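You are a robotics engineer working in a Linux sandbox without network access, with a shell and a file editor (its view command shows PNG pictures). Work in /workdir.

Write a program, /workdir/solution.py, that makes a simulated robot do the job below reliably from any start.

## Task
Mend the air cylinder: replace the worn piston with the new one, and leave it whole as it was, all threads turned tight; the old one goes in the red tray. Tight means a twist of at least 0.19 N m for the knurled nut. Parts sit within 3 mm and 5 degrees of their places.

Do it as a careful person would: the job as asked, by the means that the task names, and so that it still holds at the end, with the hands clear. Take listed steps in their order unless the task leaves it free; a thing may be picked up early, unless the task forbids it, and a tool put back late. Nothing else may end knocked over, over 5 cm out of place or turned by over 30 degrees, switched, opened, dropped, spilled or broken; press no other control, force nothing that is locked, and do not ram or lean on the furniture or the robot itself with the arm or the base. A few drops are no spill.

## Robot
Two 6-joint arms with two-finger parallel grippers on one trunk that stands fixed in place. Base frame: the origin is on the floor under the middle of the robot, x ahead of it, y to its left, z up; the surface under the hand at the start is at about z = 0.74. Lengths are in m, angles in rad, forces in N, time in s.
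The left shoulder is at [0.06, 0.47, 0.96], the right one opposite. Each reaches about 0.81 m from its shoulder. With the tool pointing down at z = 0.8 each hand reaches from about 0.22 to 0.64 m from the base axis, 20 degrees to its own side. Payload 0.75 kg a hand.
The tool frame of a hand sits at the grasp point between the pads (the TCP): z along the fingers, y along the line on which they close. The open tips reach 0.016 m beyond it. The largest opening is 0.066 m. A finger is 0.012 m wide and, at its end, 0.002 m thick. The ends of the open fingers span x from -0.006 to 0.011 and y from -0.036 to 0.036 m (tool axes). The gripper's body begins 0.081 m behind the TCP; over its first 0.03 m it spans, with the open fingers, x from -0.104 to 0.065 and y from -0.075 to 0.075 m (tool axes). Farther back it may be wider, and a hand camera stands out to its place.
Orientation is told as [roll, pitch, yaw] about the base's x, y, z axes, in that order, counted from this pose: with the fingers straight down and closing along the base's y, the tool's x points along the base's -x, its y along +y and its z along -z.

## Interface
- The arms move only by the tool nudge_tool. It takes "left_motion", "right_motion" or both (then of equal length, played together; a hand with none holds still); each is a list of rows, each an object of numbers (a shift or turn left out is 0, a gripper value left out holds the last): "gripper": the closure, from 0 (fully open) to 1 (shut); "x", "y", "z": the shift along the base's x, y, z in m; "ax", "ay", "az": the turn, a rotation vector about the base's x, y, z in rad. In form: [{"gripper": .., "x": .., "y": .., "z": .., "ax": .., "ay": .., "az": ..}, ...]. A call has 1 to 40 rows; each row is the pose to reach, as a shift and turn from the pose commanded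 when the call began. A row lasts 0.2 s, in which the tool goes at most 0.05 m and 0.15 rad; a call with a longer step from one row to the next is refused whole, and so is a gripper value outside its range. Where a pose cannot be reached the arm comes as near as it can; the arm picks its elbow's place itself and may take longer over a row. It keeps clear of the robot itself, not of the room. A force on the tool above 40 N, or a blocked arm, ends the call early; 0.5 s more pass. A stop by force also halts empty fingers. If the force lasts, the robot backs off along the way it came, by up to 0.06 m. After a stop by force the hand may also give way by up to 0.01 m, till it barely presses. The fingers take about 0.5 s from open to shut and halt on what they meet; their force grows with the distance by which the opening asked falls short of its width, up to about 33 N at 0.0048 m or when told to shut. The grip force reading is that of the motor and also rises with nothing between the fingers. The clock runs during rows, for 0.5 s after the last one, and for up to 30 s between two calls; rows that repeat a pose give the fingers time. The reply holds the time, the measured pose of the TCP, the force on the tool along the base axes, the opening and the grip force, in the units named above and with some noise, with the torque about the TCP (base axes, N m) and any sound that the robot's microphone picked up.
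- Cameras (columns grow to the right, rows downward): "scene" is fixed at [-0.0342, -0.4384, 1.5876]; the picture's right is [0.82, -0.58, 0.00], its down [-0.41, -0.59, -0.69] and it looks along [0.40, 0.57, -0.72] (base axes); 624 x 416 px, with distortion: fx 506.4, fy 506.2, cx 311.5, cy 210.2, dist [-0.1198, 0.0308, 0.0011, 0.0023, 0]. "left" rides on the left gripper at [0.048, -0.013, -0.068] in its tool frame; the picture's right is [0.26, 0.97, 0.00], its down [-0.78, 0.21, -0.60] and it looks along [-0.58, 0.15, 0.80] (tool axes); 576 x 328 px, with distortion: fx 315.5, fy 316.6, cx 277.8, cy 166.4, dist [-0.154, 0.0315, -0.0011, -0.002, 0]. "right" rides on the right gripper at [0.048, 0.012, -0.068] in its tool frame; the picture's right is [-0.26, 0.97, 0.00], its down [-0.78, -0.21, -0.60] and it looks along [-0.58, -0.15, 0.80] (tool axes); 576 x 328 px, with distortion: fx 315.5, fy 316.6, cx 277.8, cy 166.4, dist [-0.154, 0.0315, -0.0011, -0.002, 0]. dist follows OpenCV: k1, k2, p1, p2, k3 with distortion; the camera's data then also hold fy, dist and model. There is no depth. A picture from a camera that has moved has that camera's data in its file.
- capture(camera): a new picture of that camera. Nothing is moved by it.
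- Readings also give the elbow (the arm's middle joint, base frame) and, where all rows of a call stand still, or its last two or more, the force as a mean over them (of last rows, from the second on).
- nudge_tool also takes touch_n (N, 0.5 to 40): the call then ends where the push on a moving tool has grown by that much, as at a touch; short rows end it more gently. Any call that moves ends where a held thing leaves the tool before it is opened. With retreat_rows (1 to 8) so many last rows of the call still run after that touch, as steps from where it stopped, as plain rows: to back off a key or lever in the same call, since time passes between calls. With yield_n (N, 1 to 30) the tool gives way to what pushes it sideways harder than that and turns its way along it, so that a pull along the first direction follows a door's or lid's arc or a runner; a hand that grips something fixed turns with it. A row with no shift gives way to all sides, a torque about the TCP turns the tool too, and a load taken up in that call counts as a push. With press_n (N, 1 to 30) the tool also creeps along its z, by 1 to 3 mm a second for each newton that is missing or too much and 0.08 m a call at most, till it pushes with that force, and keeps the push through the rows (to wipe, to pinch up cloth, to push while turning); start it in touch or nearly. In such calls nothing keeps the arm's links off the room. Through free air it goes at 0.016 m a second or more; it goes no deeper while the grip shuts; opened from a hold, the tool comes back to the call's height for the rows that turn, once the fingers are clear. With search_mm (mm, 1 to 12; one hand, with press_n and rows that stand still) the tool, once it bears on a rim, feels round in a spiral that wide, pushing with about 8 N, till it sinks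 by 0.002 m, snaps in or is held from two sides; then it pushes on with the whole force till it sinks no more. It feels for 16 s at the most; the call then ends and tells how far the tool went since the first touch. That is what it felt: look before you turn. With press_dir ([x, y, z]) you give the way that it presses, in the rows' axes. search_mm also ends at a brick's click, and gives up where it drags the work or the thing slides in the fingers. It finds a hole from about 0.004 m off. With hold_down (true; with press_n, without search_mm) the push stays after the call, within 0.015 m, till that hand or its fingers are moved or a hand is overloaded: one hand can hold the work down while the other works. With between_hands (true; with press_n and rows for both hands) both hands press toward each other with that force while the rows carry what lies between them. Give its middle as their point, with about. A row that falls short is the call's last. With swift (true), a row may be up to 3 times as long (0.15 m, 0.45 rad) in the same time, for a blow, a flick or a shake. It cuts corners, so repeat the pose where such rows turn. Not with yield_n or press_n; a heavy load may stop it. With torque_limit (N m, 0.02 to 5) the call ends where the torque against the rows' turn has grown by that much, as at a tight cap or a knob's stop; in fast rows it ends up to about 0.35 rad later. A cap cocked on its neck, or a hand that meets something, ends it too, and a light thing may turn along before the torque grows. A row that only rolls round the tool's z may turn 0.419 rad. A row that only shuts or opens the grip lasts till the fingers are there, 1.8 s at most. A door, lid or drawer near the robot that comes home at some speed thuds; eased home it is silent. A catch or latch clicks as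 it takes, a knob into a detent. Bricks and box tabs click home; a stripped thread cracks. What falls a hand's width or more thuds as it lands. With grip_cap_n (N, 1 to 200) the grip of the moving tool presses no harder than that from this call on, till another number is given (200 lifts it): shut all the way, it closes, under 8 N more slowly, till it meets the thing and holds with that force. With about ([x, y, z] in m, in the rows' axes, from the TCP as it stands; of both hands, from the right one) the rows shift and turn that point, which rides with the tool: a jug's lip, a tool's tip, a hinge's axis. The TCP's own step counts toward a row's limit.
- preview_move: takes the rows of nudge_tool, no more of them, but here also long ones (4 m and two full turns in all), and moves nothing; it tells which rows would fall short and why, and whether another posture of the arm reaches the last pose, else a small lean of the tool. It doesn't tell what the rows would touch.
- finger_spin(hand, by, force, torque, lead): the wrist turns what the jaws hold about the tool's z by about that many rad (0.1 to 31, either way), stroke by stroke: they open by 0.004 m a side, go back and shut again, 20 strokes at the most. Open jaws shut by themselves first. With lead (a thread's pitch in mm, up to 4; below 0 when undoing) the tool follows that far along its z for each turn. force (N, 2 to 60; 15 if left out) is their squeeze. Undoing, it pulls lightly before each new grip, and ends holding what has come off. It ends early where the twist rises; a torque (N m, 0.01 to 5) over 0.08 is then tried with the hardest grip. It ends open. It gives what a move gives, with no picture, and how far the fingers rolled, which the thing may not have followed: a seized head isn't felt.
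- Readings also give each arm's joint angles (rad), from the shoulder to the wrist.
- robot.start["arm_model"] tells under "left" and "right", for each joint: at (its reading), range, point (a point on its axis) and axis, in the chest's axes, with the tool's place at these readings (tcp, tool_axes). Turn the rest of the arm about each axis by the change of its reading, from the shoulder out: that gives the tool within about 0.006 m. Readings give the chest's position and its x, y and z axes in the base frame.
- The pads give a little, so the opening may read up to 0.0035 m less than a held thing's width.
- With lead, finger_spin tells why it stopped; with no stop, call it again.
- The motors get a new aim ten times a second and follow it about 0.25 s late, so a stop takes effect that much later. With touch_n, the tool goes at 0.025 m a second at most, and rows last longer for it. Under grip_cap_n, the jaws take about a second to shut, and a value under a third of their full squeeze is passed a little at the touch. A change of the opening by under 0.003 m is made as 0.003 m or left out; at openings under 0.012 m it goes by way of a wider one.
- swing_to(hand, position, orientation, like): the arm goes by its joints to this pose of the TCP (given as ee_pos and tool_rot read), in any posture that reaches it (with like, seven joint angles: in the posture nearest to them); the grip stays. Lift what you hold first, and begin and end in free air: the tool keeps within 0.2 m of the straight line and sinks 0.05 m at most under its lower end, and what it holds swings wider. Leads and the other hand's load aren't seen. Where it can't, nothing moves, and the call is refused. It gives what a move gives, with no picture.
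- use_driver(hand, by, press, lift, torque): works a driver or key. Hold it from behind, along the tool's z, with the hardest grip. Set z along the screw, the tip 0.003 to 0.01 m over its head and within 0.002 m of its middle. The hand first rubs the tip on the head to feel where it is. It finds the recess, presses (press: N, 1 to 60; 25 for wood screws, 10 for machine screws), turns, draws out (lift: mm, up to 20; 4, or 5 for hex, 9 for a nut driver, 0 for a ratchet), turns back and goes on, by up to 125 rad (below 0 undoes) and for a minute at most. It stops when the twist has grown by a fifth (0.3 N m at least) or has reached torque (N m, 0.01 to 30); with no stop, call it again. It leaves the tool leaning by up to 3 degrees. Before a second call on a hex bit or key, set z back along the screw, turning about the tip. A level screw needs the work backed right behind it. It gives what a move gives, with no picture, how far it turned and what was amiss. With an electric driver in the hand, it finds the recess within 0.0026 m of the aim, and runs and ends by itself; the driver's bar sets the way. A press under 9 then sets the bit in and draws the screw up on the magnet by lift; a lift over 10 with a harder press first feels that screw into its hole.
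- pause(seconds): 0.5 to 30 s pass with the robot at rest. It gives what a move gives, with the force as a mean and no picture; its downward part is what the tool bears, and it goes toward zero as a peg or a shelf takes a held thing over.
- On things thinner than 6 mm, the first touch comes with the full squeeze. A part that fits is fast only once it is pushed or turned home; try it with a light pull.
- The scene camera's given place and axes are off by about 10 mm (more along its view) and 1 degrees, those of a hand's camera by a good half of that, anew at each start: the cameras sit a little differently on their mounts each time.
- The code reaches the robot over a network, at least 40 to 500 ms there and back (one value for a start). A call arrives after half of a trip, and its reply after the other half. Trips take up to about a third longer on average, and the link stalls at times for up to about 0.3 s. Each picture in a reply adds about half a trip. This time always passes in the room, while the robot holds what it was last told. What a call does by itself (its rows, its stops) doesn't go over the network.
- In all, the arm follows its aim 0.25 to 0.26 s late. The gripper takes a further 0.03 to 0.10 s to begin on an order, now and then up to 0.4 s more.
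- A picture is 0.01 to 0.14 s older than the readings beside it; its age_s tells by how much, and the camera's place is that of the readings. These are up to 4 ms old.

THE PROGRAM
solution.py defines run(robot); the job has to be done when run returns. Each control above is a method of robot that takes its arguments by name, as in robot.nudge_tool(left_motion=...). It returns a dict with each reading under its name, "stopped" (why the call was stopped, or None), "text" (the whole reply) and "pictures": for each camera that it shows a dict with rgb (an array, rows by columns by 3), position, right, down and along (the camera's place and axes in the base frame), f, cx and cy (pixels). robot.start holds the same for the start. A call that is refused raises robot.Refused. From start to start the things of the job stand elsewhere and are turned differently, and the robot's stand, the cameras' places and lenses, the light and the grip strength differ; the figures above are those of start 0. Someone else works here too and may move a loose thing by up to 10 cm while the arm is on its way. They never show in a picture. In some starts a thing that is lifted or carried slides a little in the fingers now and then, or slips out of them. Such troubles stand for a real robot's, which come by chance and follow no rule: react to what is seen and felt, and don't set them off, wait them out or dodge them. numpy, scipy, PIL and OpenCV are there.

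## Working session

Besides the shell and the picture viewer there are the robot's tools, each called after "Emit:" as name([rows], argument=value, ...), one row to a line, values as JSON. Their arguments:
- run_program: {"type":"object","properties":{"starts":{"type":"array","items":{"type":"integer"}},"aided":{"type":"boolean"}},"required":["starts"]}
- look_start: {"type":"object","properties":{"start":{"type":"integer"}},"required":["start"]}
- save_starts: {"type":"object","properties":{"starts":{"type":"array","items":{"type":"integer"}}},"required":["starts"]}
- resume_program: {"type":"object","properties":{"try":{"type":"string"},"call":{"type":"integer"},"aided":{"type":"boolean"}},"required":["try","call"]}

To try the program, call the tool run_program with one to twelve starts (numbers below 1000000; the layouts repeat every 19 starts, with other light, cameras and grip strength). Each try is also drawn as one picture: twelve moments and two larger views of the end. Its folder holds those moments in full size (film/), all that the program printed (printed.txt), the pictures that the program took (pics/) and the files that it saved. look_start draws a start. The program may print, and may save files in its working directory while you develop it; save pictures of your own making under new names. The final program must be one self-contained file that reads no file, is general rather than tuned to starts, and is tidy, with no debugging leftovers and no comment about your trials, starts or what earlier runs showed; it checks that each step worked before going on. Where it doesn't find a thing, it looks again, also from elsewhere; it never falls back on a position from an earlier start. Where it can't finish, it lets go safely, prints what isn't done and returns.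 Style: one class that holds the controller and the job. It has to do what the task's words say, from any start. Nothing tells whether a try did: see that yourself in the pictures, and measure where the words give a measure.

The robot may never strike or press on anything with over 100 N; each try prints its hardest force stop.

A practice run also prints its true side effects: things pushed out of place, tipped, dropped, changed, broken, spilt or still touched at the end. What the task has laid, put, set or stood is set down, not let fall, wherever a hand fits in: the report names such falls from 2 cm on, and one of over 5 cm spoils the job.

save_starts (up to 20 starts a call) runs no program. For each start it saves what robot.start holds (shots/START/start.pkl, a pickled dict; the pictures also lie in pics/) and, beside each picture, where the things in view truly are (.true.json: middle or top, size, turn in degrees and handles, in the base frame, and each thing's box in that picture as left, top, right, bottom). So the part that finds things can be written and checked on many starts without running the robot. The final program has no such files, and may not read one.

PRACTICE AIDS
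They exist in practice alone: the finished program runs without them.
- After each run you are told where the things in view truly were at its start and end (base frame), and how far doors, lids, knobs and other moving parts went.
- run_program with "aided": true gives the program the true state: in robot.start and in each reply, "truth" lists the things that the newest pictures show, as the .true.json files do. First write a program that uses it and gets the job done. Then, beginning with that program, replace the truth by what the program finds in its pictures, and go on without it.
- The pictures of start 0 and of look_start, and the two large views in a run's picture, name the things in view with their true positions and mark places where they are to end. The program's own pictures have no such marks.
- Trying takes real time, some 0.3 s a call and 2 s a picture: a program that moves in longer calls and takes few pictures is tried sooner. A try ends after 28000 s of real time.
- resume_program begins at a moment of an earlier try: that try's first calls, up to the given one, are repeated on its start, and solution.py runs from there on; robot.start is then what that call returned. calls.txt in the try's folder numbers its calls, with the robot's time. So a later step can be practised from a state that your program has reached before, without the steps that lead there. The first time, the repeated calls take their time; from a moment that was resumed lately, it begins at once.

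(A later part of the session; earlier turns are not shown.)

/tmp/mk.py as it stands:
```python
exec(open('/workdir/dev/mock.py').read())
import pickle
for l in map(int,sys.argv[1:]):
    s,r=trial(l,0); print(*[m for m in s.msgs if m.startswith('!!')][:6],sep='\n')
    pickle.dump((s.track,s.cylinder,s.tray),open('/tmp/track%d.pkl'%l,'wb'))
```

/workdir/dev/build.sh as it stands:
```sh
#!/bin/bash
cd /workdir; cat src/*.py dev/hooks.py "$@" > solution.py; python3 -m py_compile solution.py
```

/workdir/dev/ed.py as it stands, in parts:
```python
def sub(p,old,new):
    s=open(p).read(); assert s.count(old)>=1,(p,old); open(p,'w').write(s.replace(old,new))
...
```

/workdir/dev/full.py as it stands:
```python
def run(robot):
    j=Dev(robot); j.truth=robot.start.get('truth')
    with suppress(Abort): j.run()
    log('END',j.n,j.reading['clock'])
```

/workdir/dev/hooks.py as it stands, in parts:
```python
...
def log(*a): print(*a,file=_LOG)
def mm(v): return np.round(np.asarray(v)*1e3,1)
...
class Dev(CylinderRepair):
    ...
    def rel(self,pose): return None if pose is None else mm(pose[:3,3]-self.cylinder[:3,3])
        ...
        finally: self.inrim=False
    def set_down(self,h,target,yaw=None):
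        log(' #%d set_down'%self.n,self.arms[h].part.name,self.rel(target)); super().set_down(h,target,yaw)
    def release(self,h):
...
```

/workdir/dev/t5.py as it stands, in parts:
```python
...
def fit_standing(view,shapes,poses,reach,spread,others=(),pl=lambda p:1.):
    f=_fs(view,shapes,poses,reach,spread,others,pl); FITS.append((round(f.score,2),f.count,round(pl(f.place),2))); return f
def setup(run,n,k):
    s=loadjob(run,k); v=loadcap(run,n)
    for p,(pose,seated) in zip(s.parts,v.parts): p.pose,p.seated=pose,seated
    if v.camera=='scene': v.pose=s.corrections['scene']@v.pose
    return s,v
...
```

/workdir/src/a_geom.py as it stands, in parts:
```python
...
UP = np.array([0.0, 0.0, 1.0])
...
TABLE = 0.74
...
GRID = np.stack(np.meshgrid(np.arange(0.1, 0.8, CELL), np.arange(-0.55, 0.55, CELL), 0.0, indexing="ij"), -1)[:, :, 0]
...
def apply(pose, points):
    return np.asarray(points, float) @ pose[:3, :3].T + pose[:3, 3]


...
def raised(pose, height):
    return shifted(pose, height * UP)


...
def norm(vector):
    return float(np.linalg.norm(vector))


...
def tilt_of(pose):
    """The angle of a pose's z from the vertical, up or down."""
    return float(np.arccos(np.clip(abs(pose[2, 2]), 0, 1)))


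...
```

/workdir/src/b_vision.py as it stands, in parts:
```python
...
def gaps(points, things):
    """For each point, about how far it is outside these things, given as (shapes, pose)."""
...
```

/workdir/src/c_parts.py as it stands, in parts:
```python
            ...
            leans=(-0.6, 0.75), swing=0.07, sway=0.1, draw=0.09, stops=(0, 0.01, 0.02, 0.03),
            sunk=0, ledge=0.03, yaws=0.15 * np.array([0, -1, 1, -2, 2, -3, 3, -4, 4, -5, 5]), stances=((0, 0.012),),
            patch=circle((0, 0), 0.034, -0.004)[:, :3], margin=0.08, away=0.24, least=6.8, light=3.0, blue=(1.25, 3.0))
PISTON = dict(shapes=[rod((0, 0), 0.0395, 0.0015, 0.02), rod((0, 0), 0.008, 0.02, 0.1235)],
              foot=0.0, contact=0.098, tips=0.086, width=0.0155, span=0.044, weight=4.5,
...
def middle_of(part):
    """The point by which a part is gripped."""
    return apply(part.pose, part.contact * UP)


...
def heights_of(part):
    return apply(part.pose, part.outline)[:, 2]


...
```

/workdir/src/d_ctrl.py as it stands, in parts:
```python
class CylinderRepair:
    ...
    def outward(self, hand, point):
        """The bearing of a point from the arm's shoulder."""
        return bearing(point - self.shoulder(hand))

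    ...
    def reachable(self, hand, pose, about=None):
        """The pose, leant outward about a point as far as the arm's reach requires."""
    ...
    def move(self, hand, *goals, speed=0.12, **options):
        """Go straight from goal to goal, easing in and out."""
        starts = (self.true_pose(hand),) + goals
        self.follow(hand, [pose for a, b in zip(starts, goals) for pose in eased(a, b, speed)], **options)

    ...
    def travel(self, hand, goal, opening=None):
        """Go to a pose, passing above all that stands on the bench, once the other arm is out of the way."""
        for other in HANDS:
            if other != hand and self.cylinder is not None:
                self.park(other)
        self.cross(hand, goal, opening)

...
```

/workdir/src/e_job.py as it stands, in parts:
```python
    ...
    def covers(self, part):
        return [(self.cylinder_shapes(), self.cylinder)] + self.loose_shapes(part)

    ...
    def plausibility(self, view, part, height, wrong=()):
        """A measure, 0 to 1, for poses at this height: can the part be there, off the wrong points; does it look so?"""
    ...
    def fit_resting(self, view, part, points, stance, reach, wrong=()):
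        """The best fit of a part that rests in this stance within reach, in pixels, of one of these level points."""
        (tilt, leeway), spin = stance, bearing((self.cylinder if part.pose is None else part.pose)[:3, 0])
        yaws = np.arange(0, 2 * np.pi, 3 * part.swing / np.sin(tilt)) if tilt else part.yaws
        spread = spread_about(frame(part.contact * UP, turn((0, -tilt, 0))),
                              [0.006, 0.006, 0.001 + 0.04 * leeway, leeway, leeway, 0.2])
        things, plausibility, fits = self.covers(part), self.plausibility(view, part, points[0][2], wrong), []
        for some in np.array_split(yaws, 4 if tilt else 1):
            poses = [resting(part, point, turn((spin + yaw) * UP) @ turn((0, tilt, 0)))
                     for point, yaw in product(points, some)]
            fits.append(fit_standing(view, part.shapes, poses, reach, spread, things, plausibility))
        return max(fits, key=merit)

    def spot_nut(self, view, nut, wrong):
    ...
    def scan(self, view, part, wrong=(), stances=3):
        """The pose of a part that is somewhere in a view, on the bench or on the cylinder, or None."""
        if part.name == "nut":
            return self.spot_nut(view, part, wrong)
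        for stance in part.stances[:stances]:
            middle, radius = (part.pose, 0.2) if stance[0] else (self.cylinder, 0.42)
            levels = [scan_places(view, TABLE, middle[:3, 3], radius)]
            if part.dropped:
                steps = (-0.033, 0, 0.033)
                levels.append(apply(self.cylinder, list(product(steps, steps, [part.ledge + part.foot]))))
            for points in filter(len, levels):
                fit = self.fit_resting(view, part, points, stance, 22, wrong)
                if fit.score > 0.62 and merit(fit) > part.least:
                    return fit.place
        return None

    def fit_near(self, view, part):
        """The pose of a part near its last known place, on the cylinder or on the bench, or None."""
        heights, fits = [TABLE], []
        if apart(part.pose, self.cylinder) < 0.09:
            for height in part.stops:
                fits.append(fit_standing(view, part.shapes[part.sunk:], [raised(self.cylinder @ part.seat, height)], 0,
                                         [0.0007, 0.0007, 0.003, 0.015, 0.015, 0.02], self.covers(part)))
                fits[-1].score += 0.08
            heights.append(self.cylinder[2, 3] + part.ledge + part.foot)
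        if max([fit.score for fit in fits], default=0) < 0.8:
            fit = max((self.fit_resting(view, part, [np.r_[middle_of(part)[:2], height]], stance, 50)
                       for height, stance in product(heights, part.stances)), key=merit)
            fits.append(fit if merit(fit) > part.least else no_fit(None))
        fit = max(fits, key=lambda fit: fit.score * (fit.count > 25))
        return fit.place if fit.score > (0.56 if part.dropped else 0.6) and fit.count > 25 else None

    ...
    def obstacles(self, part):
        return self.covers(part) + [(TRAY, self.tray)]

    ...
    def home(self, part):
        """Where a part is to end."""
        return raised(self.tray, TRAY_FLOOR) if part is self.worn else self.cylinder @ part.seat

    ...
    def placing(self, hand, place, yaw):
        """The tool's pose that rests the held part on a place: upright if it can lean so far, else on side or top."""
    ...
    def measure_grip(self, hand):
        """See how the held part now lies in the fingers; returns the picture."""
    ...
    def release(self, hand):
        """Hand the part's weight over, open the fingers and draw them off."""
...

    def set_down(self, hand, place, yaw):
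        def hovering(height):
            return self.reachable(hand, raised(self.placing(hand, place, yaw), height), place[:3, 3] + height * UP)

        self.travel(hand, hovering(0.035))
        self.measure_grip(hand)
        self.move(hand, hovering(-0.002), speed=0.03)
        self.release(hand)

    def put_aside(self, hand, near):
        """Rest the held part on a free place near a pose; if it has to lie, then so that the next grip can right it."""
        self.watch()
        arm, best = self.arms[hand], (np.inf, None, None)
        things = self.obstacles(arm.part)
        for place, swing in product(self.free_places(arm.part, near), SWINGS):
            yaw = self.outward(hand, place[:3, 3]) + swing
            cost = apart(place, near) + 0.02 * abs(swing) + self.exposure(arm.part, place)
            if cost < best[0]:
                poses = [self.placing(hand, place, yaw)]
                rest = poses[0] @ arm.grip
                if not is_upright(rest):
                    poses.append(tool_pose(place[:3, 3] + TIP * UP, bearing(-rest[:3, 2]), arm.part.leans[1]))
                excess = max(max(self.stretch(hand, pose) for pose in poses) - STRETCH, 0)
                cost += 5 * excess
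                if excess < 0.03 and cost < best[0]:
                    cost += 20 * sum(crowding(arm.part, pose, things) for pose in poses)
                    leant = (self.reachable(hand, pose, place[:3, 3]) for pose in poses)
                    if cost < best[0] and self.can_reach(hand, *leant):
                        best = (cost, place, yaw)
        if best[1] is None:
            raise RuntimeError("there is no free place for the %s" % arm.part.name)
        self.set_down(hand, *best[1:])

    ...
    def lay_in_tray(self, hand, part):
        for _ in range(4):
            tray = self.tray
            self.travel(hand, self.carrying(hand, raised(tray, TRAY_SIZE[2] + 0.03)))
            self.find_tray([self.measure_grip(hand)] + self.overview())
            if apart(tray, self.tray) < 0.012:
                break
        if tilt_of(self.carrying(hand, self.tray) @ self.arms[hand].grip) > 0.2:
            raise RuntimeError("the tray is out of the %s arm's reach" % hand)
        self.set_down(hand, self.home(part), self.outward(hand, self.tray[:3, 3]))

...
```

```bash
cd /workdir; cat > /tmp/e.py <<'E'
exec(open('/workdir/dev/ed.py').read())
sub(C,'''-4, 4, -5, 5]), stances=((0, 0.012),),
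''','''-4, 4, -5, 5]),
            stances=((0, 0.012), (0, 0.15)),
''')
sub(J,'''            fits.append(fit_standing(view, part.shapes, poses, reach, spread, things, plausibility))
''','''            fits.append(fit_standing(view, part.shapes, poses, reach, spread, things, plausibility))
            fits[-1].score -= 0.4 * leeway
''')
sub(J,'''            middle, radius = (part.pose, 0.2) if stance[0] else (self.cylinder, 0.42)''','''            middle, radius = (self.cylinder, 0.42) if stance is part.stances[0] else (part.pose, 0.2)''')
sub(J,'''            fit = max((self.fit_resting(view, part, [np.r_[middle_of(part)[:2], height]], stance, 50)
                       for height, stance in product(heights, part.stances)), key=merit)
''','''            options = [self.fit_resting(view, part, [np.r_[middle_of(part)[:2], height]], stance, 50)
                       for height, stance in product(heights, part.stances)]
            if tilt_of(part.pose) > 0.08 and part.name != "nut":
                options.append(fit_standing(view, part.shapes, [part.pose], 50, [0.005] * 3 + [0.05] * 3,
                                            self.covers(part), self.plausibility(view, part, TABLE)))
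                options[-1].score -= 0.05
            fit = max(options, key=merit)
''')
sub(J,'''    def set_down(self, hand, place, yaw):
        def hovering(height):
            return self.reachable(hand, raised(self.placing(hand, place, yaw), height), place[:3, 3] + height * UP)

        self.travel(hand, hovering(0.035))
        self.measure_grip(hand)
        self.move(hand, hovering(-0.002), speed=0.03)
        self.release(hand)
''','''    def set_down(self, hand, place, yaw, leeway=0.007):
        """Lower the held part onto a place and release it, unless it comes to bear on something higher."""
        def hovering(height):
            return self.reachable(hand, raised(self.placing(hand, place, yaw), height), place[:3, 3] + height * UP)

        part = self.arms[hand].part
        self.travel(hand, hovering(0.035))
        self.measure_grip(hand)
        for _ in range(2):
            self.move(hand, hovering(-0.002), speed=0.03)
            if heights_of(part).min() < place[2, 3] + part.foot + leeway:
                return self.release(hand)
        self.bench &= np.linalg.norm((GRID - place[:3, 3])[..., :2], axis=-1) > 0.01
        raise RuntimeError("something is in the way of the %s" % part.name)
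''')
sub(J,'''        self.set_down(hand, self.home(part), self.outward(hand, self.tray[:3, 3]))''','''        self.set_down(hand, self.home(part), self.outward(hand, self.tray[:3, 3]), 0.012)''')
sub(J,'''                cost += 5 * excess
''','''                clearance = gaps(apply(rest, arm.part.outline), things).min()
                cost += 5 * excess + np.interp(clearance, (0, 0.008, 0.02), (0.5, 0.03, 0))
''')
sub(H,'''    def set_down(self,h,target,yaw=None):
        log(' #%d set_down'%self.n,self.arms[h].part.name,self.rel(target)); super().set_down(h,target,yaw)''','''    def set_down(self,h,target,yaw,*a):
        p=self.arms[h].part; rest=self.placing(h,target,yaw)@self.arms[h].grip
        log(' #%d set_down'%self.n,p.name,self.rel(target),'clear',mm(gaps(apply(rest,p.outline),self.obstacles(p)).min())); super().set_down(h,target,yaw,*a)''')
E
python3 /tmp/e.py; sed -n '/def put_aside/,/def let_go/p' src/e_job.py; sed -n '/def recover/,/def persist/p' src/e_job.py; cat > /tmp/d.py <<'E'
exec(open('/workdir/dev/t5.py').read())
run='033_start102'
s,v=setup(run,308,2); p=s.head
r=s.scan(v,p); print(mm(r[:3,3]-s.cylinder[:3,3]),tilt_of(r))
for n in (304,365):
    s,v=setup(run,n,2); p=s.head; p.pose=r
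    FITS.clear(); q=s.fit_near(v,p); print(FITS,None if q is None else (mm(q[:3,3]-s.cylinder[:3,3]),tilt_of(q)))
E
python3 /tmp/d.py
```

```text
    def put_aside(self, hand, near):
        """Rest the held part on a free place near a pose; if it has to lie, then so that the next grip can right it."""
        self.watch()
        arm, best = self.arms[hand], (np.inf, None, None)
        things = self.obstacles(arm.part)
        for place, swing in product(self.free_places(arm.part, near), SWINGS):
            yaw = self.outward(hand, place[:3, 3]) + swing
            cost = apart(place, near) + 0.02 * abs(swing) + self.exposure(arm.part, place)
            if cost < best[0]:
                poses = [self.placing(hand, place, yaw)]
                rest = poses[0] @ arm.grip
                if not is_upright(rest):
                    poses.append(tool_pose(place[:3, 3] + TIP * UP, bearing(-rest[:3, 2]), arm.part.leans[1]))
                excess = max(max(self.stretch(hand, pose) for pose in poses) - STRETCH, 0)
                clearance = gaps(apply(rest, arm.part.outline), things).min()
                cost += 5 * excess + np.interp(clearance, (0, 0.008, 0.02), (0.5, 0.03, 0))
                if excess < 0.03 and cost < best[0]:
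                    cost += 20 * sum(crowding(arm.part, pose, things) for pose in poses)
                    leant = (self.reachable(hand, pose, place[:3, 3]) for pose in poses)
                    if cost < best[0] and self.can_reach(hand, *leant):
                        best = (cost, place, yaw)
        if best[1] is None:
            raise RuntimeError("there is no free place for the %s" % arm.part.name)
        self.set_down(hand, *best[1:])

    def let_go(self, hand):
    def recover(self):
        """After a mishap, stand whatever the hands still hold on the bench and draw them off."""
        for hand, arm in self.arms.items():
            if arm.part:
                with suppress(RuntimeError):
                    over = self.cylinder[2, 3] + arm.part.seat[2, 3] + arm.part.draw - arm.part.pose[2, 3]
                    self.rise(hand, max(over, 0.01) if apart(arm.part.pose, self.cylinder) < 0.09 else 0.02, 0.04)
                    self.measure_grip(hand)
                    self.put_aside(hand, arm.part.pose)
            with suppress(RuntimeError):
                if arm.part:
                    self.let_go(hand)
                elif not arm.parked:
                    arm.setbacks += 1
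                    self.anchor(hand)
                    self.set_opening(hand, max(self.opening(hand) + 0.008, STROKE_OPENING))
                    self.rise(hand, 0.05)

    def persist(self, attempt, aim):
[-45.2 271.7 -71.6] 0.19041127734820484
[(np.float64(0.37), 76, 1.0), (np.float64(0.41), 84, 1.0), (np.float64(0.93), 193, 1.0)] (array([-44.7, 271.9, -70.4]), 0.2017579490897204)
[(np.float64(0.39), 80, 1.0), (np.float64(0.41), 84, 1.0), (np.float64(0.94), 192, 1.0)] (array([-44.8, 272. , -70.3]), 0.20327622566911133)
```

```bash
cd /workdir; (timeout 560 python3 /tmp/mk.py 7 1 2 3 5 6 13 8 9 10 > /tmp/o1 2>&1 &  timeout 560 python3 /tmp/mk.py 4 11 12 14 15 16 17 18 0 > /tmp/o2 2>&1; wait); grep -hv '^$' /tmp/o1 /tmp/o2 | cut -c1-200; dev/build.sh dev/full.py && echo built
```

```text
Traceback (most recent call last):
  File "/tmp/mk.py", line 4, in <module>
    s,r=trial(l,0); print(*[m for m in s.msgs if m.startswith('!!')][:6],sep='\n')
        ~~~~~^^^^^
  File "<string>", line 127, in trial
  File "<string>", line 123, in go
  File "<string>", line 1868, in remove_piston
  File "<string>", line 1671, in bring
  File "<string>", line 1647, in persist
  File "<string>", line 1666, in attempt
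  File "<string>", line 1865, in lay_in_tray
TypeError: Mock.set_down() takes 4 positional arguments but 5 were given
Traceback (most recent call last):
  File "/tmp/mk.py", line 4, in <module>
    s,r=trial(l,0); print(*[m for m in s.msgs if m.startswith('!!')][:6],sep='\n')
        ~~~~~^^^^^
  File "<string>", line 127, in trial
  File "<string>", line 123, in go
  File "<string>", line 1868, in remove_piston
  File "<string>", line 1671, in bring
  File "<string>", line 1647, in persist
  File "<string>", line 1666, in attempt
  File "<string>", line 1865, in lay_in_tray
TypeError: Mock.set_down() takes 4 positional arguments but 5 were given
built
```

```bash
cd /workdir && ls && wc -l src/*.py && grep -n "def set_down" -A12 dev/mock.py && cat /tmp/mk.py && cat dev/build.sh
```

```text
__pycache__
dev
pics
runs
shots
solution.py
src
start0
  243 src/a_geom.py
  431 src/b_vision.py
  107 src/c_parts.py
  378 src/d_ctrl.py
  773 src/e_job.py
 1932 total
116:    def set_down(s,h,place,yaw): s.spots.append((s.arms[h].part.shapes,place)); s.say('   down',s.rel(place),'swing %.1f'%wrap(yaw-s.outward(h,place[:3,3]))); super().set_down(h,place,yaw)
117-    def recover(s):
118-        s.recs+=1; s.say('-- recover' if 'slipped' in str(sys.exc_info()[1]) else '!! recover',sys.exc_info()[1],' '.join(f.name for f in traceback.extract_tb(sys.exc_info()[2]))[-70:])
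119-        if s.recs>14: raise Abort('recs')
120-        super().recover()
121-    def go(s,first=1,last=7):
122-        try:
123-            for n,f in s.steps()[first:last]: f()
124-            return 'ok'
125-        except (RuntimeError,Abort) as e: return 'FAIL %s'%e
126-def trial(layout,seed,drops=(),verbose=False,last=7):
127-    s=Mock.__new__(Mock).setup(layout,seed,drops); s.verbose=verbose; t=time.time(); r=s.go(1,last)
128-    print('== layout',layout,'seed',seed,'drops',drops,r,'clock %d'%s.clock,'picks',s.picks,'cpu %.0f'%(time.time()-t),flush=True)
exec(open('/workdir/dev/mock.py').read())
import pickle
for l in map(int,sys.argv[1:]):
    s,r=trial(l,0); print(*[m for m in s.msgs if m.startswith('!!')][:6],sep='\n')
    pickle.dump((s.track,s.cylinder,s.tray),open('/tmp/track%d.pkl'%l,'wb'))
#!/bin/bash
cd /workdir; cat src/*.py dev/hooks.py "$@" > solution.py; python3 -m py_compile solution.py
```

```bash
cd /workdir && cat src/e_job.py | head -c 29000
```

```text
    # ------------------------------------------------------------------------------ finding things

    def note_bench(self, view):
        self.bench |= is_bench(top_view(view, TABLE), self.cylinder[:3, 3])
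        cells = cv2.findNonZero(cv2.morphologyEx(self.bench.astype(np.uint8), cv2.MORPH_OPEN, np.ones((9, 9))))
        if cells is not None:
            whole = cv2.fillConvexPoly(np.zeros(self.bench.shape, np.uint8), cv2.convexHull(cells), 1)
            self.inland = cv2.distanceTransform(whole, cv2.DIST_L2, 5) * CELL

    def sweep(self, middle, radius):
        """Pictures of the bench round a point: from above it, from afar, then from all round."""
        for step in [np.zeros(3)] + [radius * heading(angle) for angle in np.arange(6) * np.pi / 3]:
            point = np.r_[np.clip((middle + step)[0], 0.28, 0.56), np.clip((middle + step)[1], -0.35, 0.35), TABLE]
            hand = min(HANDS, key=lambda hand: norm(point - self.shoulder(hand)))
            if any(arm.part for arm in self.arms.values()):
                break
            self.travel(hand, self.view_pose(hand, point, 0.28), FULL_OPENING)
            yield self.look(hand)
            if not step.any():
                yield from self.overview()

    def find_cylinder(self):
        """Find the cylinder in an overview, and confirm it from close by with both hands."""
        middle = (self.shoulder("left") + self.shoulder("right")) / 2 + (0.36, 0, 0)
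        for view in chain(self.overview(), self.sweep(middle, 0.17)):
            places = scan_places(view, TABLE + HEAD_TOP, middle, 0.35)
            for yaws in ((0,), np.arange(1, 12) * np.pi / 12):
                poses = [frame(place, turn(yaw * UP)) for place in places for yaw in yaws]
                fit = fit_standing(view, self.cylinder_shapes(), poses, 22, [0.01, 0.01, 0.015, 0.03, 0.03, 0.1])
                if fit.score > 0.6 and fit.count > 300:
                    self.cylinder = levelled(fit.place, TABLE + HEAD_TOP)
                    for part in self.nuts + [self.head, self.worn]:
                        part.pose = self.cylinder @ part.seat
                    if all(self.calibrate_arm(hand) for hand in HANDS):
                        return
                    for arm in self.arms.values():
                        arm.sightings, arm.errors, arm.covariance = [], np.zeros(15), np.linalg.inv(arm.belief)
                    break
        raise RuntimeError("the cylinder is not to be found")

    def covers(self, part):
        return [(self.cylinder_shapes(), self.cylinder)] + self.loose_shapes(part)

    def unhidden(self, view, nut, height):
        """The pixels in which a nut at this height could show."""
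        others = [(other.shapes, other.pose) for other in self.nuts if other is not nut]
        return (view.free > 0) & ~covered(view, self.covers(nut) if height < TABLE + 0.04 else others)

    def plausibility(self, view, part, height, wrong=()):
        """A measure, 0 to 1, for poses at this height: can the part be there, off the wrong points; does it look so?"""
        bench = bench_colour(view, self.cylinder[:3, 3])
        usable = self.unhidden(view, part, height) if part.name == "nut" else None

        def measure(pose):
            middle, outline = apply(pose, part.contact * UP), apply(pose, part.outline)
            away = middle - self.cylinder[:3, 3]
            if away[0] > 0.25 or abs(away[1]) > 0.37 or norm(away[:2]) > 0.39:
                return 0.0
            if any(norm((middle - point)[:2]) < 0.012 for point in wrong):
                return 0.0
            if height > TABLE + 0.04 and apart(pose, self.cylinder) > 0.065:
                return 0.0
            if agrees(part, pose) and is_sound(part):
                return 1.0
            if gaps(outline, [(BODY + COVER * self.head.seated, self.cylinder)]).min() < -0.008:
                return 0.0
            return float(has_tone(view, part, pose, bench)) if usable is None else darkness(view, part, pose, usable)

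        return measure

    def fit_resting(self, view, part, points, stance, reach, wrong=()):
        """The best fit of a part that rests in this stance within reach, in pixels, of one of these level points."""
        (tilt, leeway), spin = stance, bearing((self.cylinder if part.pose is None else part.pose)[:3, 0])
        yaws = np.arange(0, 2 * np.pi, 3 * part.swing / np.sin(tilt)) if tilt else part.yaws
        spread = spread_about(frame(part.contact * UP, turn((0, -tilt, 0))),
                              [0.006, 0.006, 0.001 + 0.04 * leeway, leeway, leeway, 0.2])
        things, plausibility, fits = self.covers(part), self.plausibility(view, part, points[0][2], wrong), []
        for some in np.array_split(yaws, 4 if tilt else 1):
            poses = [resting(part, point, turn((spin + yaw) * UP) @ turn((0, tilt, 0)))
                     for point, yaw in product(points, some)]
            fits.append(fit_standing(view, part.shapes, poses, reach, spread, things, plausibility))
            fits[-1].score -= 0.4 * leeway
        return max(fits, key=merit)

    def spot_nut(self, view, nut, wrong):
        """About where a view shows a nut that has strayed, on the bench or on the head, or None."""
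        away = (GRID - self.cylinder[:3, 3])[..., :2]
        radius, strayed = np.linalg.norm(away, axis=-1), np.linalg.norm((GRID - middle_of(nut))[..., :2], axis=-1)
        on_head = GRID[(np.abs(away).max(-1) < 0.05) & (radius > 0.027)] + self.cylinder[2, 3] * UP
        near = (self.inland > 0) & (away[..., 0] < 0.19) & (radius < 0.35) & (strayed < 0.18 + 0.08 * nut.searches)
        best = (0.55, None)
        for points in filter(len, (GRID[near] + TABLE * UP, on_head)):
            score = spottiness(view, points, self.unhidden(view, nut, points[0, 2]))
            score -= 0.5 * np.linalg.norm(points - middle_of(nut), axis=1)
            for point in wrong:
                score[np.linalg.norm((points - point)[:, :2], axis=1) < 0.015] = 0
            if score.max() > best[0]:
                peak = (score > score.max() - 0.1) & (np.linalg.norm(points - points[score.argmax()], axis=1) < 0.015)
                best = (score.max(), frame(points[peak].mean(0)))
        return best[1]

    def scan(self, view, part, wrong=(), stances=3):
        """The pose of a part that is somewhere in a view, on the bench or on the cylinder, or None."""
        if part.name == "nut":
            return self.spot_nut(view, part, wrong)
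        for stance in part.stances[:stances]:
            middle, radius = (self.cylinder, 0.42) if stance is part.stances[0] else (part.pose, 0.2)
            levels = [scan_places(view, TABLE, middle[:3, 3], radius)]
            if part.dropped:
                steps = (-0.033, 0, 0.033)
                levels.append(apply(self.cylinder, list(product(steps, steps, [part.ledge + part.foot]))))
            for points in filter(len, levels):
                fit = self.fit_resting(view, part, points, stance, 22, wrong)
                if fit.score > 0.62 and merit(fit) > part.least:
                    return fit.place
        return None

    def fit_near(self, view, part):
        """The pose of a part near its last known place, on the cylinder or on the bench, or None."""
        heights, fits = [TABLE], []
        if apart(part.pose, self.cylinder) < 0.09:
            for height in part.stops:
                fits.append(fit_standing(view, part.shapes[part.sunk:], [raised(self.cylinder @ part.seat, height)], 0,
                                         [0.0007, 0.0007, 0.003, 0.015, 0.015, 0.02], self.covers(part)))
                fits[-1].score += 0.08
            heights.append(self.cylinder[2, 3] + part.ledge + part.foot)
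        if max([fit.score for fit in fits], default=0) < 0.8:
            options = [self.fit_resting(view, part, [np.r_[middle_of(part)[:2], height]], stance, 50)
                       for height, stance in product(heights, part.stances)]
            if tilt_of(part.pose) > 0.08 and part.name != "nut":
                options.append(fit_standing(view, part.shapes, [part.pose], 50, [0.005] * 3 + [0.05] * 3,
                                            self.covers(part), self.plausibility(view, part, TABLE)))
                options[-1].score -= 0.05
            fit = max(options, key=merit)
            fits.append(fit if merit(fit) > part.least else no_fit(None))
        fit = max(fits, key=lambda fit: fit.score * (fit.count > 25))
        return fit.place if fit.score > (0.56 if part.dropped else 0.6) and fit.count > 25 else None

    def look_pose(self, hand, part, lean):
        """A pose short of the grip on a part and clear of all else, from which the hand's camera sees all of it."""
        grasp, things = self.grasp_pose(hand, part, lean), self.obstacles(part)
        if not is_upright(part.pose) or abs(slant(inverse(grasp) @ part.pose) - lean) > 0.25:
            pose = grasp @ frame((0, 0, -0.045))
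        else:
            pose = shifted(grasp, 0.05 * UP - part.contact * (0.2 + np.sin(tilt_of(grasp))) * heading(yaw_of(grasp)))
        pose = self.reachable(hand, pose)
        while gaps(apply(pose, part.hand), things).min() < 0.003:
            pose = self.reachable(hand, raised(pose, 0.01))
        return pose

    def locate(self, part, plan):
        """Bring a hand above a part and fix the part's pose; returns the plan made for it there."""
        part.seated, known, wrong = False, part.pose, []
        views = chain(self.sweep(part.pose[:3, 3], 0.12), self.sweep(self.cylinder[:3, 3], 0.24))
        try:
            for _ in range(12):
                trip = plan(part) if is_sound(part) else self.trip_to_look(part)
                self.travel(trip.hand, self.look_pose(trip.hand, part, min(trip.lean, MAX_LEAN)), part.span + 0.004)
                view = self.look(trip.hand)
                if apart(part.pose, self.cylinder) < 0.09:
                    self.sight_cylinder(view)
                pose = self.fit_near(view, part)
                if pose is not None:
                    known, part.searches = pose, 0
                    if agrees(part, pose):
                        return trip
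                else:
                    wrong += [middle_of(part)] * (part.pose is not known)
                    part.pose = known
                    scans = (self.scan(other, part, wrong) for other in chain([view], views))
                    pose = next((found for found in scans if found is not None), None)
                    if pose is None:
                        break
                    part.dropped |= part.name == "nut"
                part.pose = pose
        finally:
            part.pose = known
        part.searches += 1
        raise RuntimeError("the %s is not to be found" % part.name)

    def blanked(self, view):
        """The view without the worn piston, whose colour is much like the bench's."""
        corners = apply(inverse(view.pose) @ self.worn.pose, 1.08 * self.worn.shapes[0].corners)
        view.free[silhouette(view, [corners])] = 0
        return view

    def watch(self):
        """Note from afar whether the tray or the new piston has been moved."""
        views = self.overview()
        if on_bench(self.new):
            places = [scan_places(view, TABLE, self.new.pose[:3, 3], 0.16) for view in views]
            fit = max([self.fit_resting(view, self.new, points, self.new.stances[0], 22)
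                       for view, points in zip(views, places) if len(points)] + [no_fit(None)], key=merit)
            if fit.score > 0.7 and apart(fit.place, self.new.pose) < 0.13:
                self.new.pose = fit.place
        pose = fit_tray([self.blanked(view) for view in views], self.tray[:3, 3], self.tray)
        self.tray = self.tray if pose is None else pose

    def find_tray(self, views):
        """Fix the tray's pose from these views, or from more if they leave it in doubt."""
        middle = (self.cylinder if self.tray is None else self.tray)[:3, 3]
        for more in chain([[]], ([view] for view in self.sweep(middle, 0.2))):
            views = views + more
            pose = fit_tray([self.blanked(view) for view in views], middle, self.tray)
            if pose is not None:
                self.tray = pose
                return
        raise RuntimeError("the red tray is not to be found")

    # ------------------------------------------------------------------------------ planning

    def obstacles(self, part):
        return self.covers(part) + [(TRAY, self.tray)]

    def height_on_seat(self, part, pose=None):
        """How far above its seat a part is, or infinity if it is not on that seat's axis."""
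        seat, pose = self.cylinder @ part.seat, part.pose if pose is None else pose
        if pose is None or apart(pose, seat) > 0.003 or pose[2, 3] < seat[2, 3] - 0.005 or not is_upright(pose):
            return np.inf
        return pose[2, 3] - seat[2, 3]

    def on_axis(self, part, pose=None):
        return self.height_on_seat(part, pose) < np.inf

    def home(self, part):
        """Where a part is to end."""
        return raised(self.tray, TRAY_FLOOR) if part is self.worn else self.cylinder @ part.seat

    def lean_at(self, hand, part, pose, lifting):
        """The least lean with which an arm takes a part from this pose, or only lowers it there."""
        lift, sway = 0.03, 0.0
        if self.on_axis(part, pose):
            pose, lift, sway, lifting = self.cylinder @ part.seat, part.draw, part.sway, True
        point = pose[:3, 3] + (part.tips + TIP) * UP
        return max(self.least_lean(hand, point + lift * UP) + sway,
                   self.least_lean(hand, point, part.weight * lifting), 0.0)

    def trip(self, part, start, end):
        """The arm and the lean that serve best to take a part from one pose to another."""
        trips = []
        for hand, arm in self.arms.items():
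            lean = max(self.lean_at(hand, part, start, True), self.lean_at(hand, part, end, False))
            past_rod = heading(self.outward(hand, self.cylinder[:3, 3])) @ self.cylinder[:3, :3] @ part.seat[:3, 3]
            cost = (lean * (1 + 30 * max(past_rod, 0)) + 0.1 * norm(start[:3, 3] - self.shoulder(hand))
                    + 0.5 * max(norm(end[:2, 3] - self.shoulder(hand)[:2]) - 0.56, 0)
                    + 0.015 * arm.parked + 0.05 * arm.setbacks)
            trips.append(Record(hand=hand, lean=lean, cost=cost, place=end, home=False))
        return min(trips, key=lambda trip: trip.cost)

    def trip_to_look(self, part):
        return self.trip(part, part.pose, part.pose)

    def trip_aside(self, part):
        """The trip to that free place which makes both it and the later trip home easiest."""
        options = []
        for place in self.free_places(part, self.cylinder):
            there, onward = self.trip(part, part.pose, place), self.trip(part, place, self.home(part))
            there.cost += (onward.cost + 2 * max(onward.lean - MAX_LEAN, 0) + self.exposure(part, place)
                           + 0.3 * abs(apart(place, self.cylinder) - part.away))
            there.onward = onward.lean
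            options.append(there)
        if not options:
            raise RuntimeError("there is no free place for the %s" % part.name)
        return min(options, key=lambda trip: trip.cost)

    def trip_home(self, part):
        """The trip home or, where that takes too much lean, to a place from which it takes less."""
        direct = self.trip(part, part.pose, self.home(part))
        direct.home = True
        if direct.lean > MAX_LEAN:
            with suppress(RuntimeError):
                aside = self.trip_aside(part)
                if aside.onward < direct.lean - 0.1:
                    return aside
        return direct

    def exposure(self, part, place):
        """A cost for places so near the bench's edge that a part which falls there might go over it."""
        return 2 * max(part.margin - self.inland[cell_of(place[:3, 3])], 0)

    def grasp_pose(self, hand, part, lean):
        """The tool's pose for gripping a part, clear of other things; after setbacks, another than the best."""
        out, things, fitted = self.outward(hand, part.pose[:3, 3]), self.obstacles(part), self.on_axis(part)
        if part is self.head:
            askew = bearing(part.pose[:3, 0]) - bearing(self.cylinder[:3, 0])
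            yaws = [self.outward(hand, self.cylinder[:3, 3]) + askew]
        else:
            yaws = [out] if fitted else out + SWINGS[np.abs(SWINGS) * lean < 0.25]
        poses = [self.reachable(hand, gripping(part, tool_pose(UP, yaw, lean)[:3, :3]), middle_of(part))
                 for yaw in yaws]
        poses.sort(key=lambda pose: round(crowding(part, pose, things) + 0.01 * (tilt_of(pose) - lean), 3))
        if fitted:
            return poses[0]
        options = (pose for pose in chain(poses * bool(is_upright(part.pose)), self.other_grasps(hand, part))
                   if gaps(apply(pose, part.hand[4:]), things).min() > 0.002 and self.can_reach(hand, pose))
        return [poses[0], *islice(options, 1 + self.arms[hand].setbacks // 2)][-1]

    def other_grasps(self, hand, part):
        """Grips from all sides on a fallen or cramped part: first those that have room and let it be stood up."""
        things, axis, options = self.obstacles(part), part.pose[:3, 2], []
        for yaw, lean, side in product(bearing(axis) + np.arange(16) * np.pi / 8, (0.06, 0.35, 0.62, 0.75), (1, -1)):
            along = tool_pose(UP, yaw, lean)[:3, 2]
            across = side * np.cross(along, axis) / max(norm(np.cross(along, axis)), 1e-9)
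            if abs(across[2]) < 0.36 and across.any():
                pose = gripping(part, np.c_[np.cross(across, along), across, along])
                held = slant(inverse(pose) @ part.pose)
                cost = crowding(part, pose, things) + crowding(part, pose @ frame((0, 0, -0.045)), things)
                cost += 0.02 * abs(held - np.clip(held, *part.leans)) + 0.02 * abs(across[2]) + 0.003 * lean
                options.append((cost + 0.001 * angle_between(pose, self.true_pose(hand)), pose))
        yield from (pose for _, pose in sorted(options, key=lambda option: option[0]))

    def carrying(self, hand, target, yaw=None):
        """The tool's pose that puts the held part at the target; a round part may be turned to suit the yaw."""
        arm = self.arms[hand]
        pose = target @ inverse(arm.grip)
        if arm.part is not self.head:
            yaw = self.outward(hand, target[:3, 3]) if yaw is None else yaw
            pose = turned_about(pose, target[:3, 3], (yaw - yaw_of(pose)) * UP)
        return self.reachable(hand, pose, apply(target, arm.part.foot * UP))

    def placing(self, hand, place, yaw):
        """The tool's pose that rests the held part on a place: upright if it can lean so far, else on side or top."""
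        arm = self.arms[hand]
        wanted = wrap(slant(arm.grip) - np.array([0, 1, -1, 2]) * np.pi / 2)
        leans = wanted.clip(*arm.part.leans)
        lean = leans[np.abs(wanted - leans).clip(min=0.4).argmin()]
        axes = (tool_pose(UP, yaw, lean) @ arm.grip)[:3, :3]
        return resting(arm.part, apply(place, arm.part.foot * UP), axes) @ inverse(arm.grip)

    def free_places(self, part, near):
        """Poses in which the part would stand on bare bench, clear of all else, the nearest to a pose first."""
        cells = GRID[::2, ::2] + TABLE * UP
        room = cv2.distanceTransform(self.bench.astype(np.uint8), cv2.DIST_L2, 5)[::2, ::2] * CELL
        beside = np.abs(cells[..., 1] - self.cylinder[1, 3]) < 0.365 - max(part.half, 0.04)
        ahead = (cells[..., 0] > 0.26 + part.half / 2) & (cells[..., 0] < self.cylinder[0, 3] + 0.1)
        cells = cells[(room > max(part.half, 0.03)) & beside & ahead]
        things = self.obstacles(part) + [(shapes, pose) for shapes, pose in self.reserved if shapes is not part.shapes]
        cells = cells[gaps(cells + 0.008 * UP, things) > max(part.half + 0.012, 0.04)]
        corners = (part.shapes[0].corners[::2] * (1, 1, 0) + 0.008 * UP) @ self.cylinder[:3, :3].T
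        cells = cells[gaps(cells[:, None] + corners, things).min(1) > 0.01] - part.foot * UP
        order = np.linalg.norm(cells - near[:3, 3], axis=1).argsort()
        return [frame(cell, self.cylinder[:3, :3]) for cell in cells[order]]

    # ------------------------------------------------------------------------------ handling

    def pick(self, hand, part, lean):
        """Grip a located part and lift it free."""
        arm, fitted = self.arms[hand], self.on_axis(part)
        if fitted and part.name == "nut":
            self.unscrew(hand, part)
        else:
            grasp = self.grasp_pose(hand, part, lean)
            if not fitted and gaps(apply(grasp, part.hand), [(self.cylinder_shapes(), self.cylinder)]).min() < 0:
                raise RuntimeError("there is no room to grip the %s" % part.name)
            above = self.reachable(hand, raised(grasp, 0.03))
            if angle_between(above, self.true_pose(hand)) > 0.6:
                self.travel(hand, above)
            self.move(hand, above, grasp, speed=0.06, opening=part.span, learn=True)
            self.set_opening(hand, 0.0)
        if not self.holds(hand, part):
            raise RuntimeError("the fingers missed the %s" % part.name)
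        grip = inverse(self.true_pose(hand)) @ part.pose
        arm.part, arm.load = part, part.weight
        for other in self.arms.values():
            other.setbacks = 0
        arm.grip = shifted(grip, (0, -apply(grip, part.contact * UP)[1], 0))
        pose = self.true_pose(hand)
        nearer = max(self.moment(hand, pose, arm.load) - arm.strength - 0.02, 0) / 2
        if nearer and not fitted:
            self.move(hand, shifted(pose, -nearer * heading(self.outward(hand, pose[:3, 3]))), speed=0.03)
        lift = 0.03 if is_upright(part.pose) else 0.02 + part.contact
        if fitted and part.name == "nut":
            self.move(hand, *self.side_way(hand, yaw_of(pose) - self.outward(hand, part.pose[:3, 3])), speed=0.06)
        else:
            self.rise(hand, max(part.draw - self.height_on_seat(part), lift), 0.04)
        self.measure_grip(hand)

    def measure_grip(self, hand):
        """See how the held part now lies in the fingers; returns the picture."""
        arm, view = self.arms[hand], self.look(hand)
        part, back = arm.part, inverse(self.mount(hand))
        contact = apply(arm.grip, part.contact * UP)
        spread = spread_about(inverse(arm.grip) @ frame(contact), [0.003, 0.0008, 0.003, 0.02, part.swing, 0.02])

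        def edges_at(pose):
            return visible_edges(view, part.shapes, pose)

        guesses = [back @ turned_about(arm.grip, contact, (0, step * part.swing, 0))
                   for step in (0, -1, 1, -2, 2, -3, 3)]
        fits = [fit_edges(view, edges_at, guess, spread, (6, 4, 3, 2, 2)) for guess in guesses]
        if max(fit.score for fit in fits) < 0.75:
            guesses = [back @ shifted(turned_about(arm.grip, contact, (0, angle, 0)), slide * UP)
                       for angle in np.arange(-0.9, 0.91, part.swing) for slide in (-0.004, 0, 0.004, 0.008)]
            fits += [fit_edges(view, edges_at, guess, spread) for guess in slide_edges(view, edges_at, guesses, 24, 6)]
        fit = max(fits, key=merit)
        if fit.score > 0.45:
            arm.grip = inverse(back) @ fit.pose
            part.pose = self.true_pose(hand) @ arm.grip
        return view

    def release(self, hand):
        """Hand the part's weight over, open the fingers and draw them off."""
        arm = self.arms[hand]
        part, arm.load = arm.part, 0.0
        if part.weight:
            self.move(hand, self.true_pose(hand))
        arm.part, part.dropped = None, False
        self.set_opening(hand, part.span)
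        self.rise(hand, 0.05)

    def set_down(self, hand, place, yaw, leeway=0.007):
        """Lower the held part onto a place and release it, unless it comes to bear on something higher."""
        def hovering(height):
            return self.reachable(hand, raised(self.placing(hand, place, yaw), height), place[:3, 3] + height * UP)

        part = self.arms[hand].part
        self.travel(hand, hovering(0.035))
        self.measure_grip(hand)
        for _ in range(2):
            self.move(hand, hovering(-0.002), speed=0.03)
            if heights_of(part).min() < place[2, 3] + part.foot + leeway:
                return self.release(hand)
        self.bench &= np.linalg.norm((GRID - place[:3, 3])[..., :2], axis=-1) > 0.01
        raise RuntimeError("something is in the way of the %s" % part.name)

    def put_aside(self, hand, near):
        """Rest the held part on a free place near a pose; if it has to lie, then so that the next grip can right it."""
        self.watch()
        arm, best = self.arms[hand], (np.inf, None, None)
        things = self.obstacles(arm.part)
        for place, swing in product(self.free_places(arm.part, near), SWINGS):
            yaw = self.outward(hand, place[:3, 3]) + swing
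            cost = apart(place, near) + 0.02 * abs(swing) + self.exposure(arm.part, place)
            if cost < best[0]:
                poses = [self.placing(hand, place, yaw)]
                rest = poses[0] @ arm.grip
                if not is_upright(rest):
                    poses.append(tool_pose(place[:3, 3] + TIP * UP, bearing(-rest[:3, 2]), arm.part.leans[1]))
                excess = max(max(self.stretch(hand, pose) for pose in poses) - STRETCH, 0)
                clearance = gaps(apply(rest, arm.part.outline), things).min()
                cost += 5 * excess + np.interp(clearance, (0, 0.008, 0.02), (0.5, 0.03, 0))
                if excess < 0.03 and cost < best[0]:
                    cost += 20 * sum(crowding(arm.part, pose, things) for pose in poses)
                    leant = (self.reachable(hand, pose, place[:3, 3]) for pose in poses)
                    if cost < best[0] and self.can_reach(hand, *leant):
                        best = (cost, place, yaw)
        if best[1] is None:
            raise RuntimeError("there is no free place for the %s" % arm.part.name)
        self.set_down(hand, *best[1:])

    def let_go(self, hand):
        """Lower the held part onto whatever is under it, and release it."""
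        arm = self.arms[hand]
        with suppress(RuntimeError):
            drop = heights_of(arm.part).min() - TABLE
            for _ in range(int(drop / 0.008) + 2):
                goal = raised(self.true_pose(hand), -0.008)
                self.move(hand, goal, speed=0.04)
                if self.true_pose(hand)[2, 3] > goal[2, 3] + 0.006:
                    break
        if arm.part:
            self.release(hand)

    def recover(self):
        """After a mishap, stand whatever the hands still hold on the bench and draw them off."""
        for hand, arm in self.arms.items():
            if arm.part:
                with suppress(RuntimeError):
                    over = self.cylinder[2, 3] + arm.part.seat[2, 3] + arm.part.draw - arm.part.pose[2, 3]
                    self.rise(hand, max(over, 0.01) if apart(arm.part.pose, self.cylinder) < 0.09 else 0.02, 0.04)
                    self.measure_grip(hand)
                    self.put_aside(hand, arm.part.pose)
            with suppress(RuntimeError):
                if arm.part:
                    self.let_go(hand)
                elif not arm.parked:
                    arm.setbacks += 1
                    self.anchor(hand)
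                    self.set_opening(hand, max(self.opening(hand) + 0.008, STROKE_OPENING))
                    self.rise(hand, 0.05)

    def persist(self, attempt, aim):
        """Repeat an attempt, recovering from mishaps, till it tells that it has succeeded."""
        trouble = "it did not work to " + aim
        for _ in range(TRIES):
            try:
                if attempt():
                    return
            except RuntimeError as mishap:
                trouble = mishap
                self.recover()
            if any(part.searches > 2 for part in self.parts):
                break
        raise RuntimeError(trouble)

    def bring(self, part, plan, arrived, put_home=None):
        """Take a part to where it belongs, as often as it takes for it to be seen there."""
        def attempt():
            there = is_sound(part) and arrived()
            trip = self.locate(part, self.trip_to_look if there else plan)
            if is_sound(part) and arrived():
                return True
            if not there:
                self.pick(trip.hand, part, trip.lean)
                if trip.home and abs(slant(self.arms[trip.hand].grip) - trip.lean) < 0.3:
                    put_home(trip.hand, part)
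                else:
                    self.put_aside(trip.hand, part.pose if trip.home else trip.place)
            return False

        self.persist(attempt, "move the " + part.name)

    def align(self, hand, height):
       
```

```bash
cd /workdir && sed -i 's/def set_down(s,h,place,yaw): \(.*\)super().set_down(h,place,yaw)/def set_down(s,h,place,yaw,*a,**k): \1super().set_down(h,place,yaw,*a,**k)/' dev/mock.py && grep -n "def set_down" dev/mock.py && (timeout 560 python3 /tmp/mk.py 0 1 2 3 4 5 6 7 8 9 > /tmp/m1.txt 2>&1 & timeout 560 python3 /tmp/mk.py 10 11 12 13 14 15 16 17 18 > /tmp/m2.txt 2>&1; wait); cat /tmp/m1.txt /tmp/m2.txt | grep -v '^$' | cut -c1-200
```

```text
116:    def set_down(s,h,place,yaw,*a,**k): s.spots.append((s.arms[h].part.shapes,place)); s.say('   down',s.rel(place),'swing %.1f'%wrap(yaw-s.outward(h,place[:3,3]))); super().set_down(h,place,yaw,*a,**k)
== layout 0 seed 0 drops () ok clock 1260 picks 12 cpu 25
== layout 1 seed 0 drops () ok clock 1311 picks 14 cpu 27
== layout 2 seed 0 drops () ok clock 1241 picks 12 cpu 25
== layout 3 seed 0 drops () ok clock 1290 picks 12 cpu 28
== layout 4 seed 0 drops () ok clock 1257 picks 12 cpu 32
== layout 5 seed 0 drops () ok clock 1218 picks 12 cpu 32
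== layout 6 seed 0 drops () ok clock 1287 picks 12 cpu 29
== layout 7 seed 0 drops () ok clock 1243 picks 12 cpu 29
== layout 8 seed 0 drops () ok clock 1313 picks 14 cpu 29
== layout 9 seed 0 drops () ok clock 1306 picks 14 cpu 26
== layout 10 seed 0 drops () ok clock 1232 picks 12 cpu 27
== layout 11 seed 0 drops () ok clock 1271 picks 13 cpu 27
== layout 12 seed 0 drops () ok clock 1276 picks 13 cpu 27
== layout 13 seed 0 drops () ok clock 1258 picks 13 cpu 27
== layout 14 seed 0 drops () ok clock 1288 picks 13 cpu 28
== layout 15 seed 0 drops () ok clock 1221 picks 12 cpu 26
== layout 16 seed 0 drops () ok clock 1288 picks 12 cpu 28
== layout 17 seed 0 drops () ok clock 1298 picks 13 cpu 28
== layout 18 seed 0 drops () ok clock 1321 picks 14 cpu 30
```

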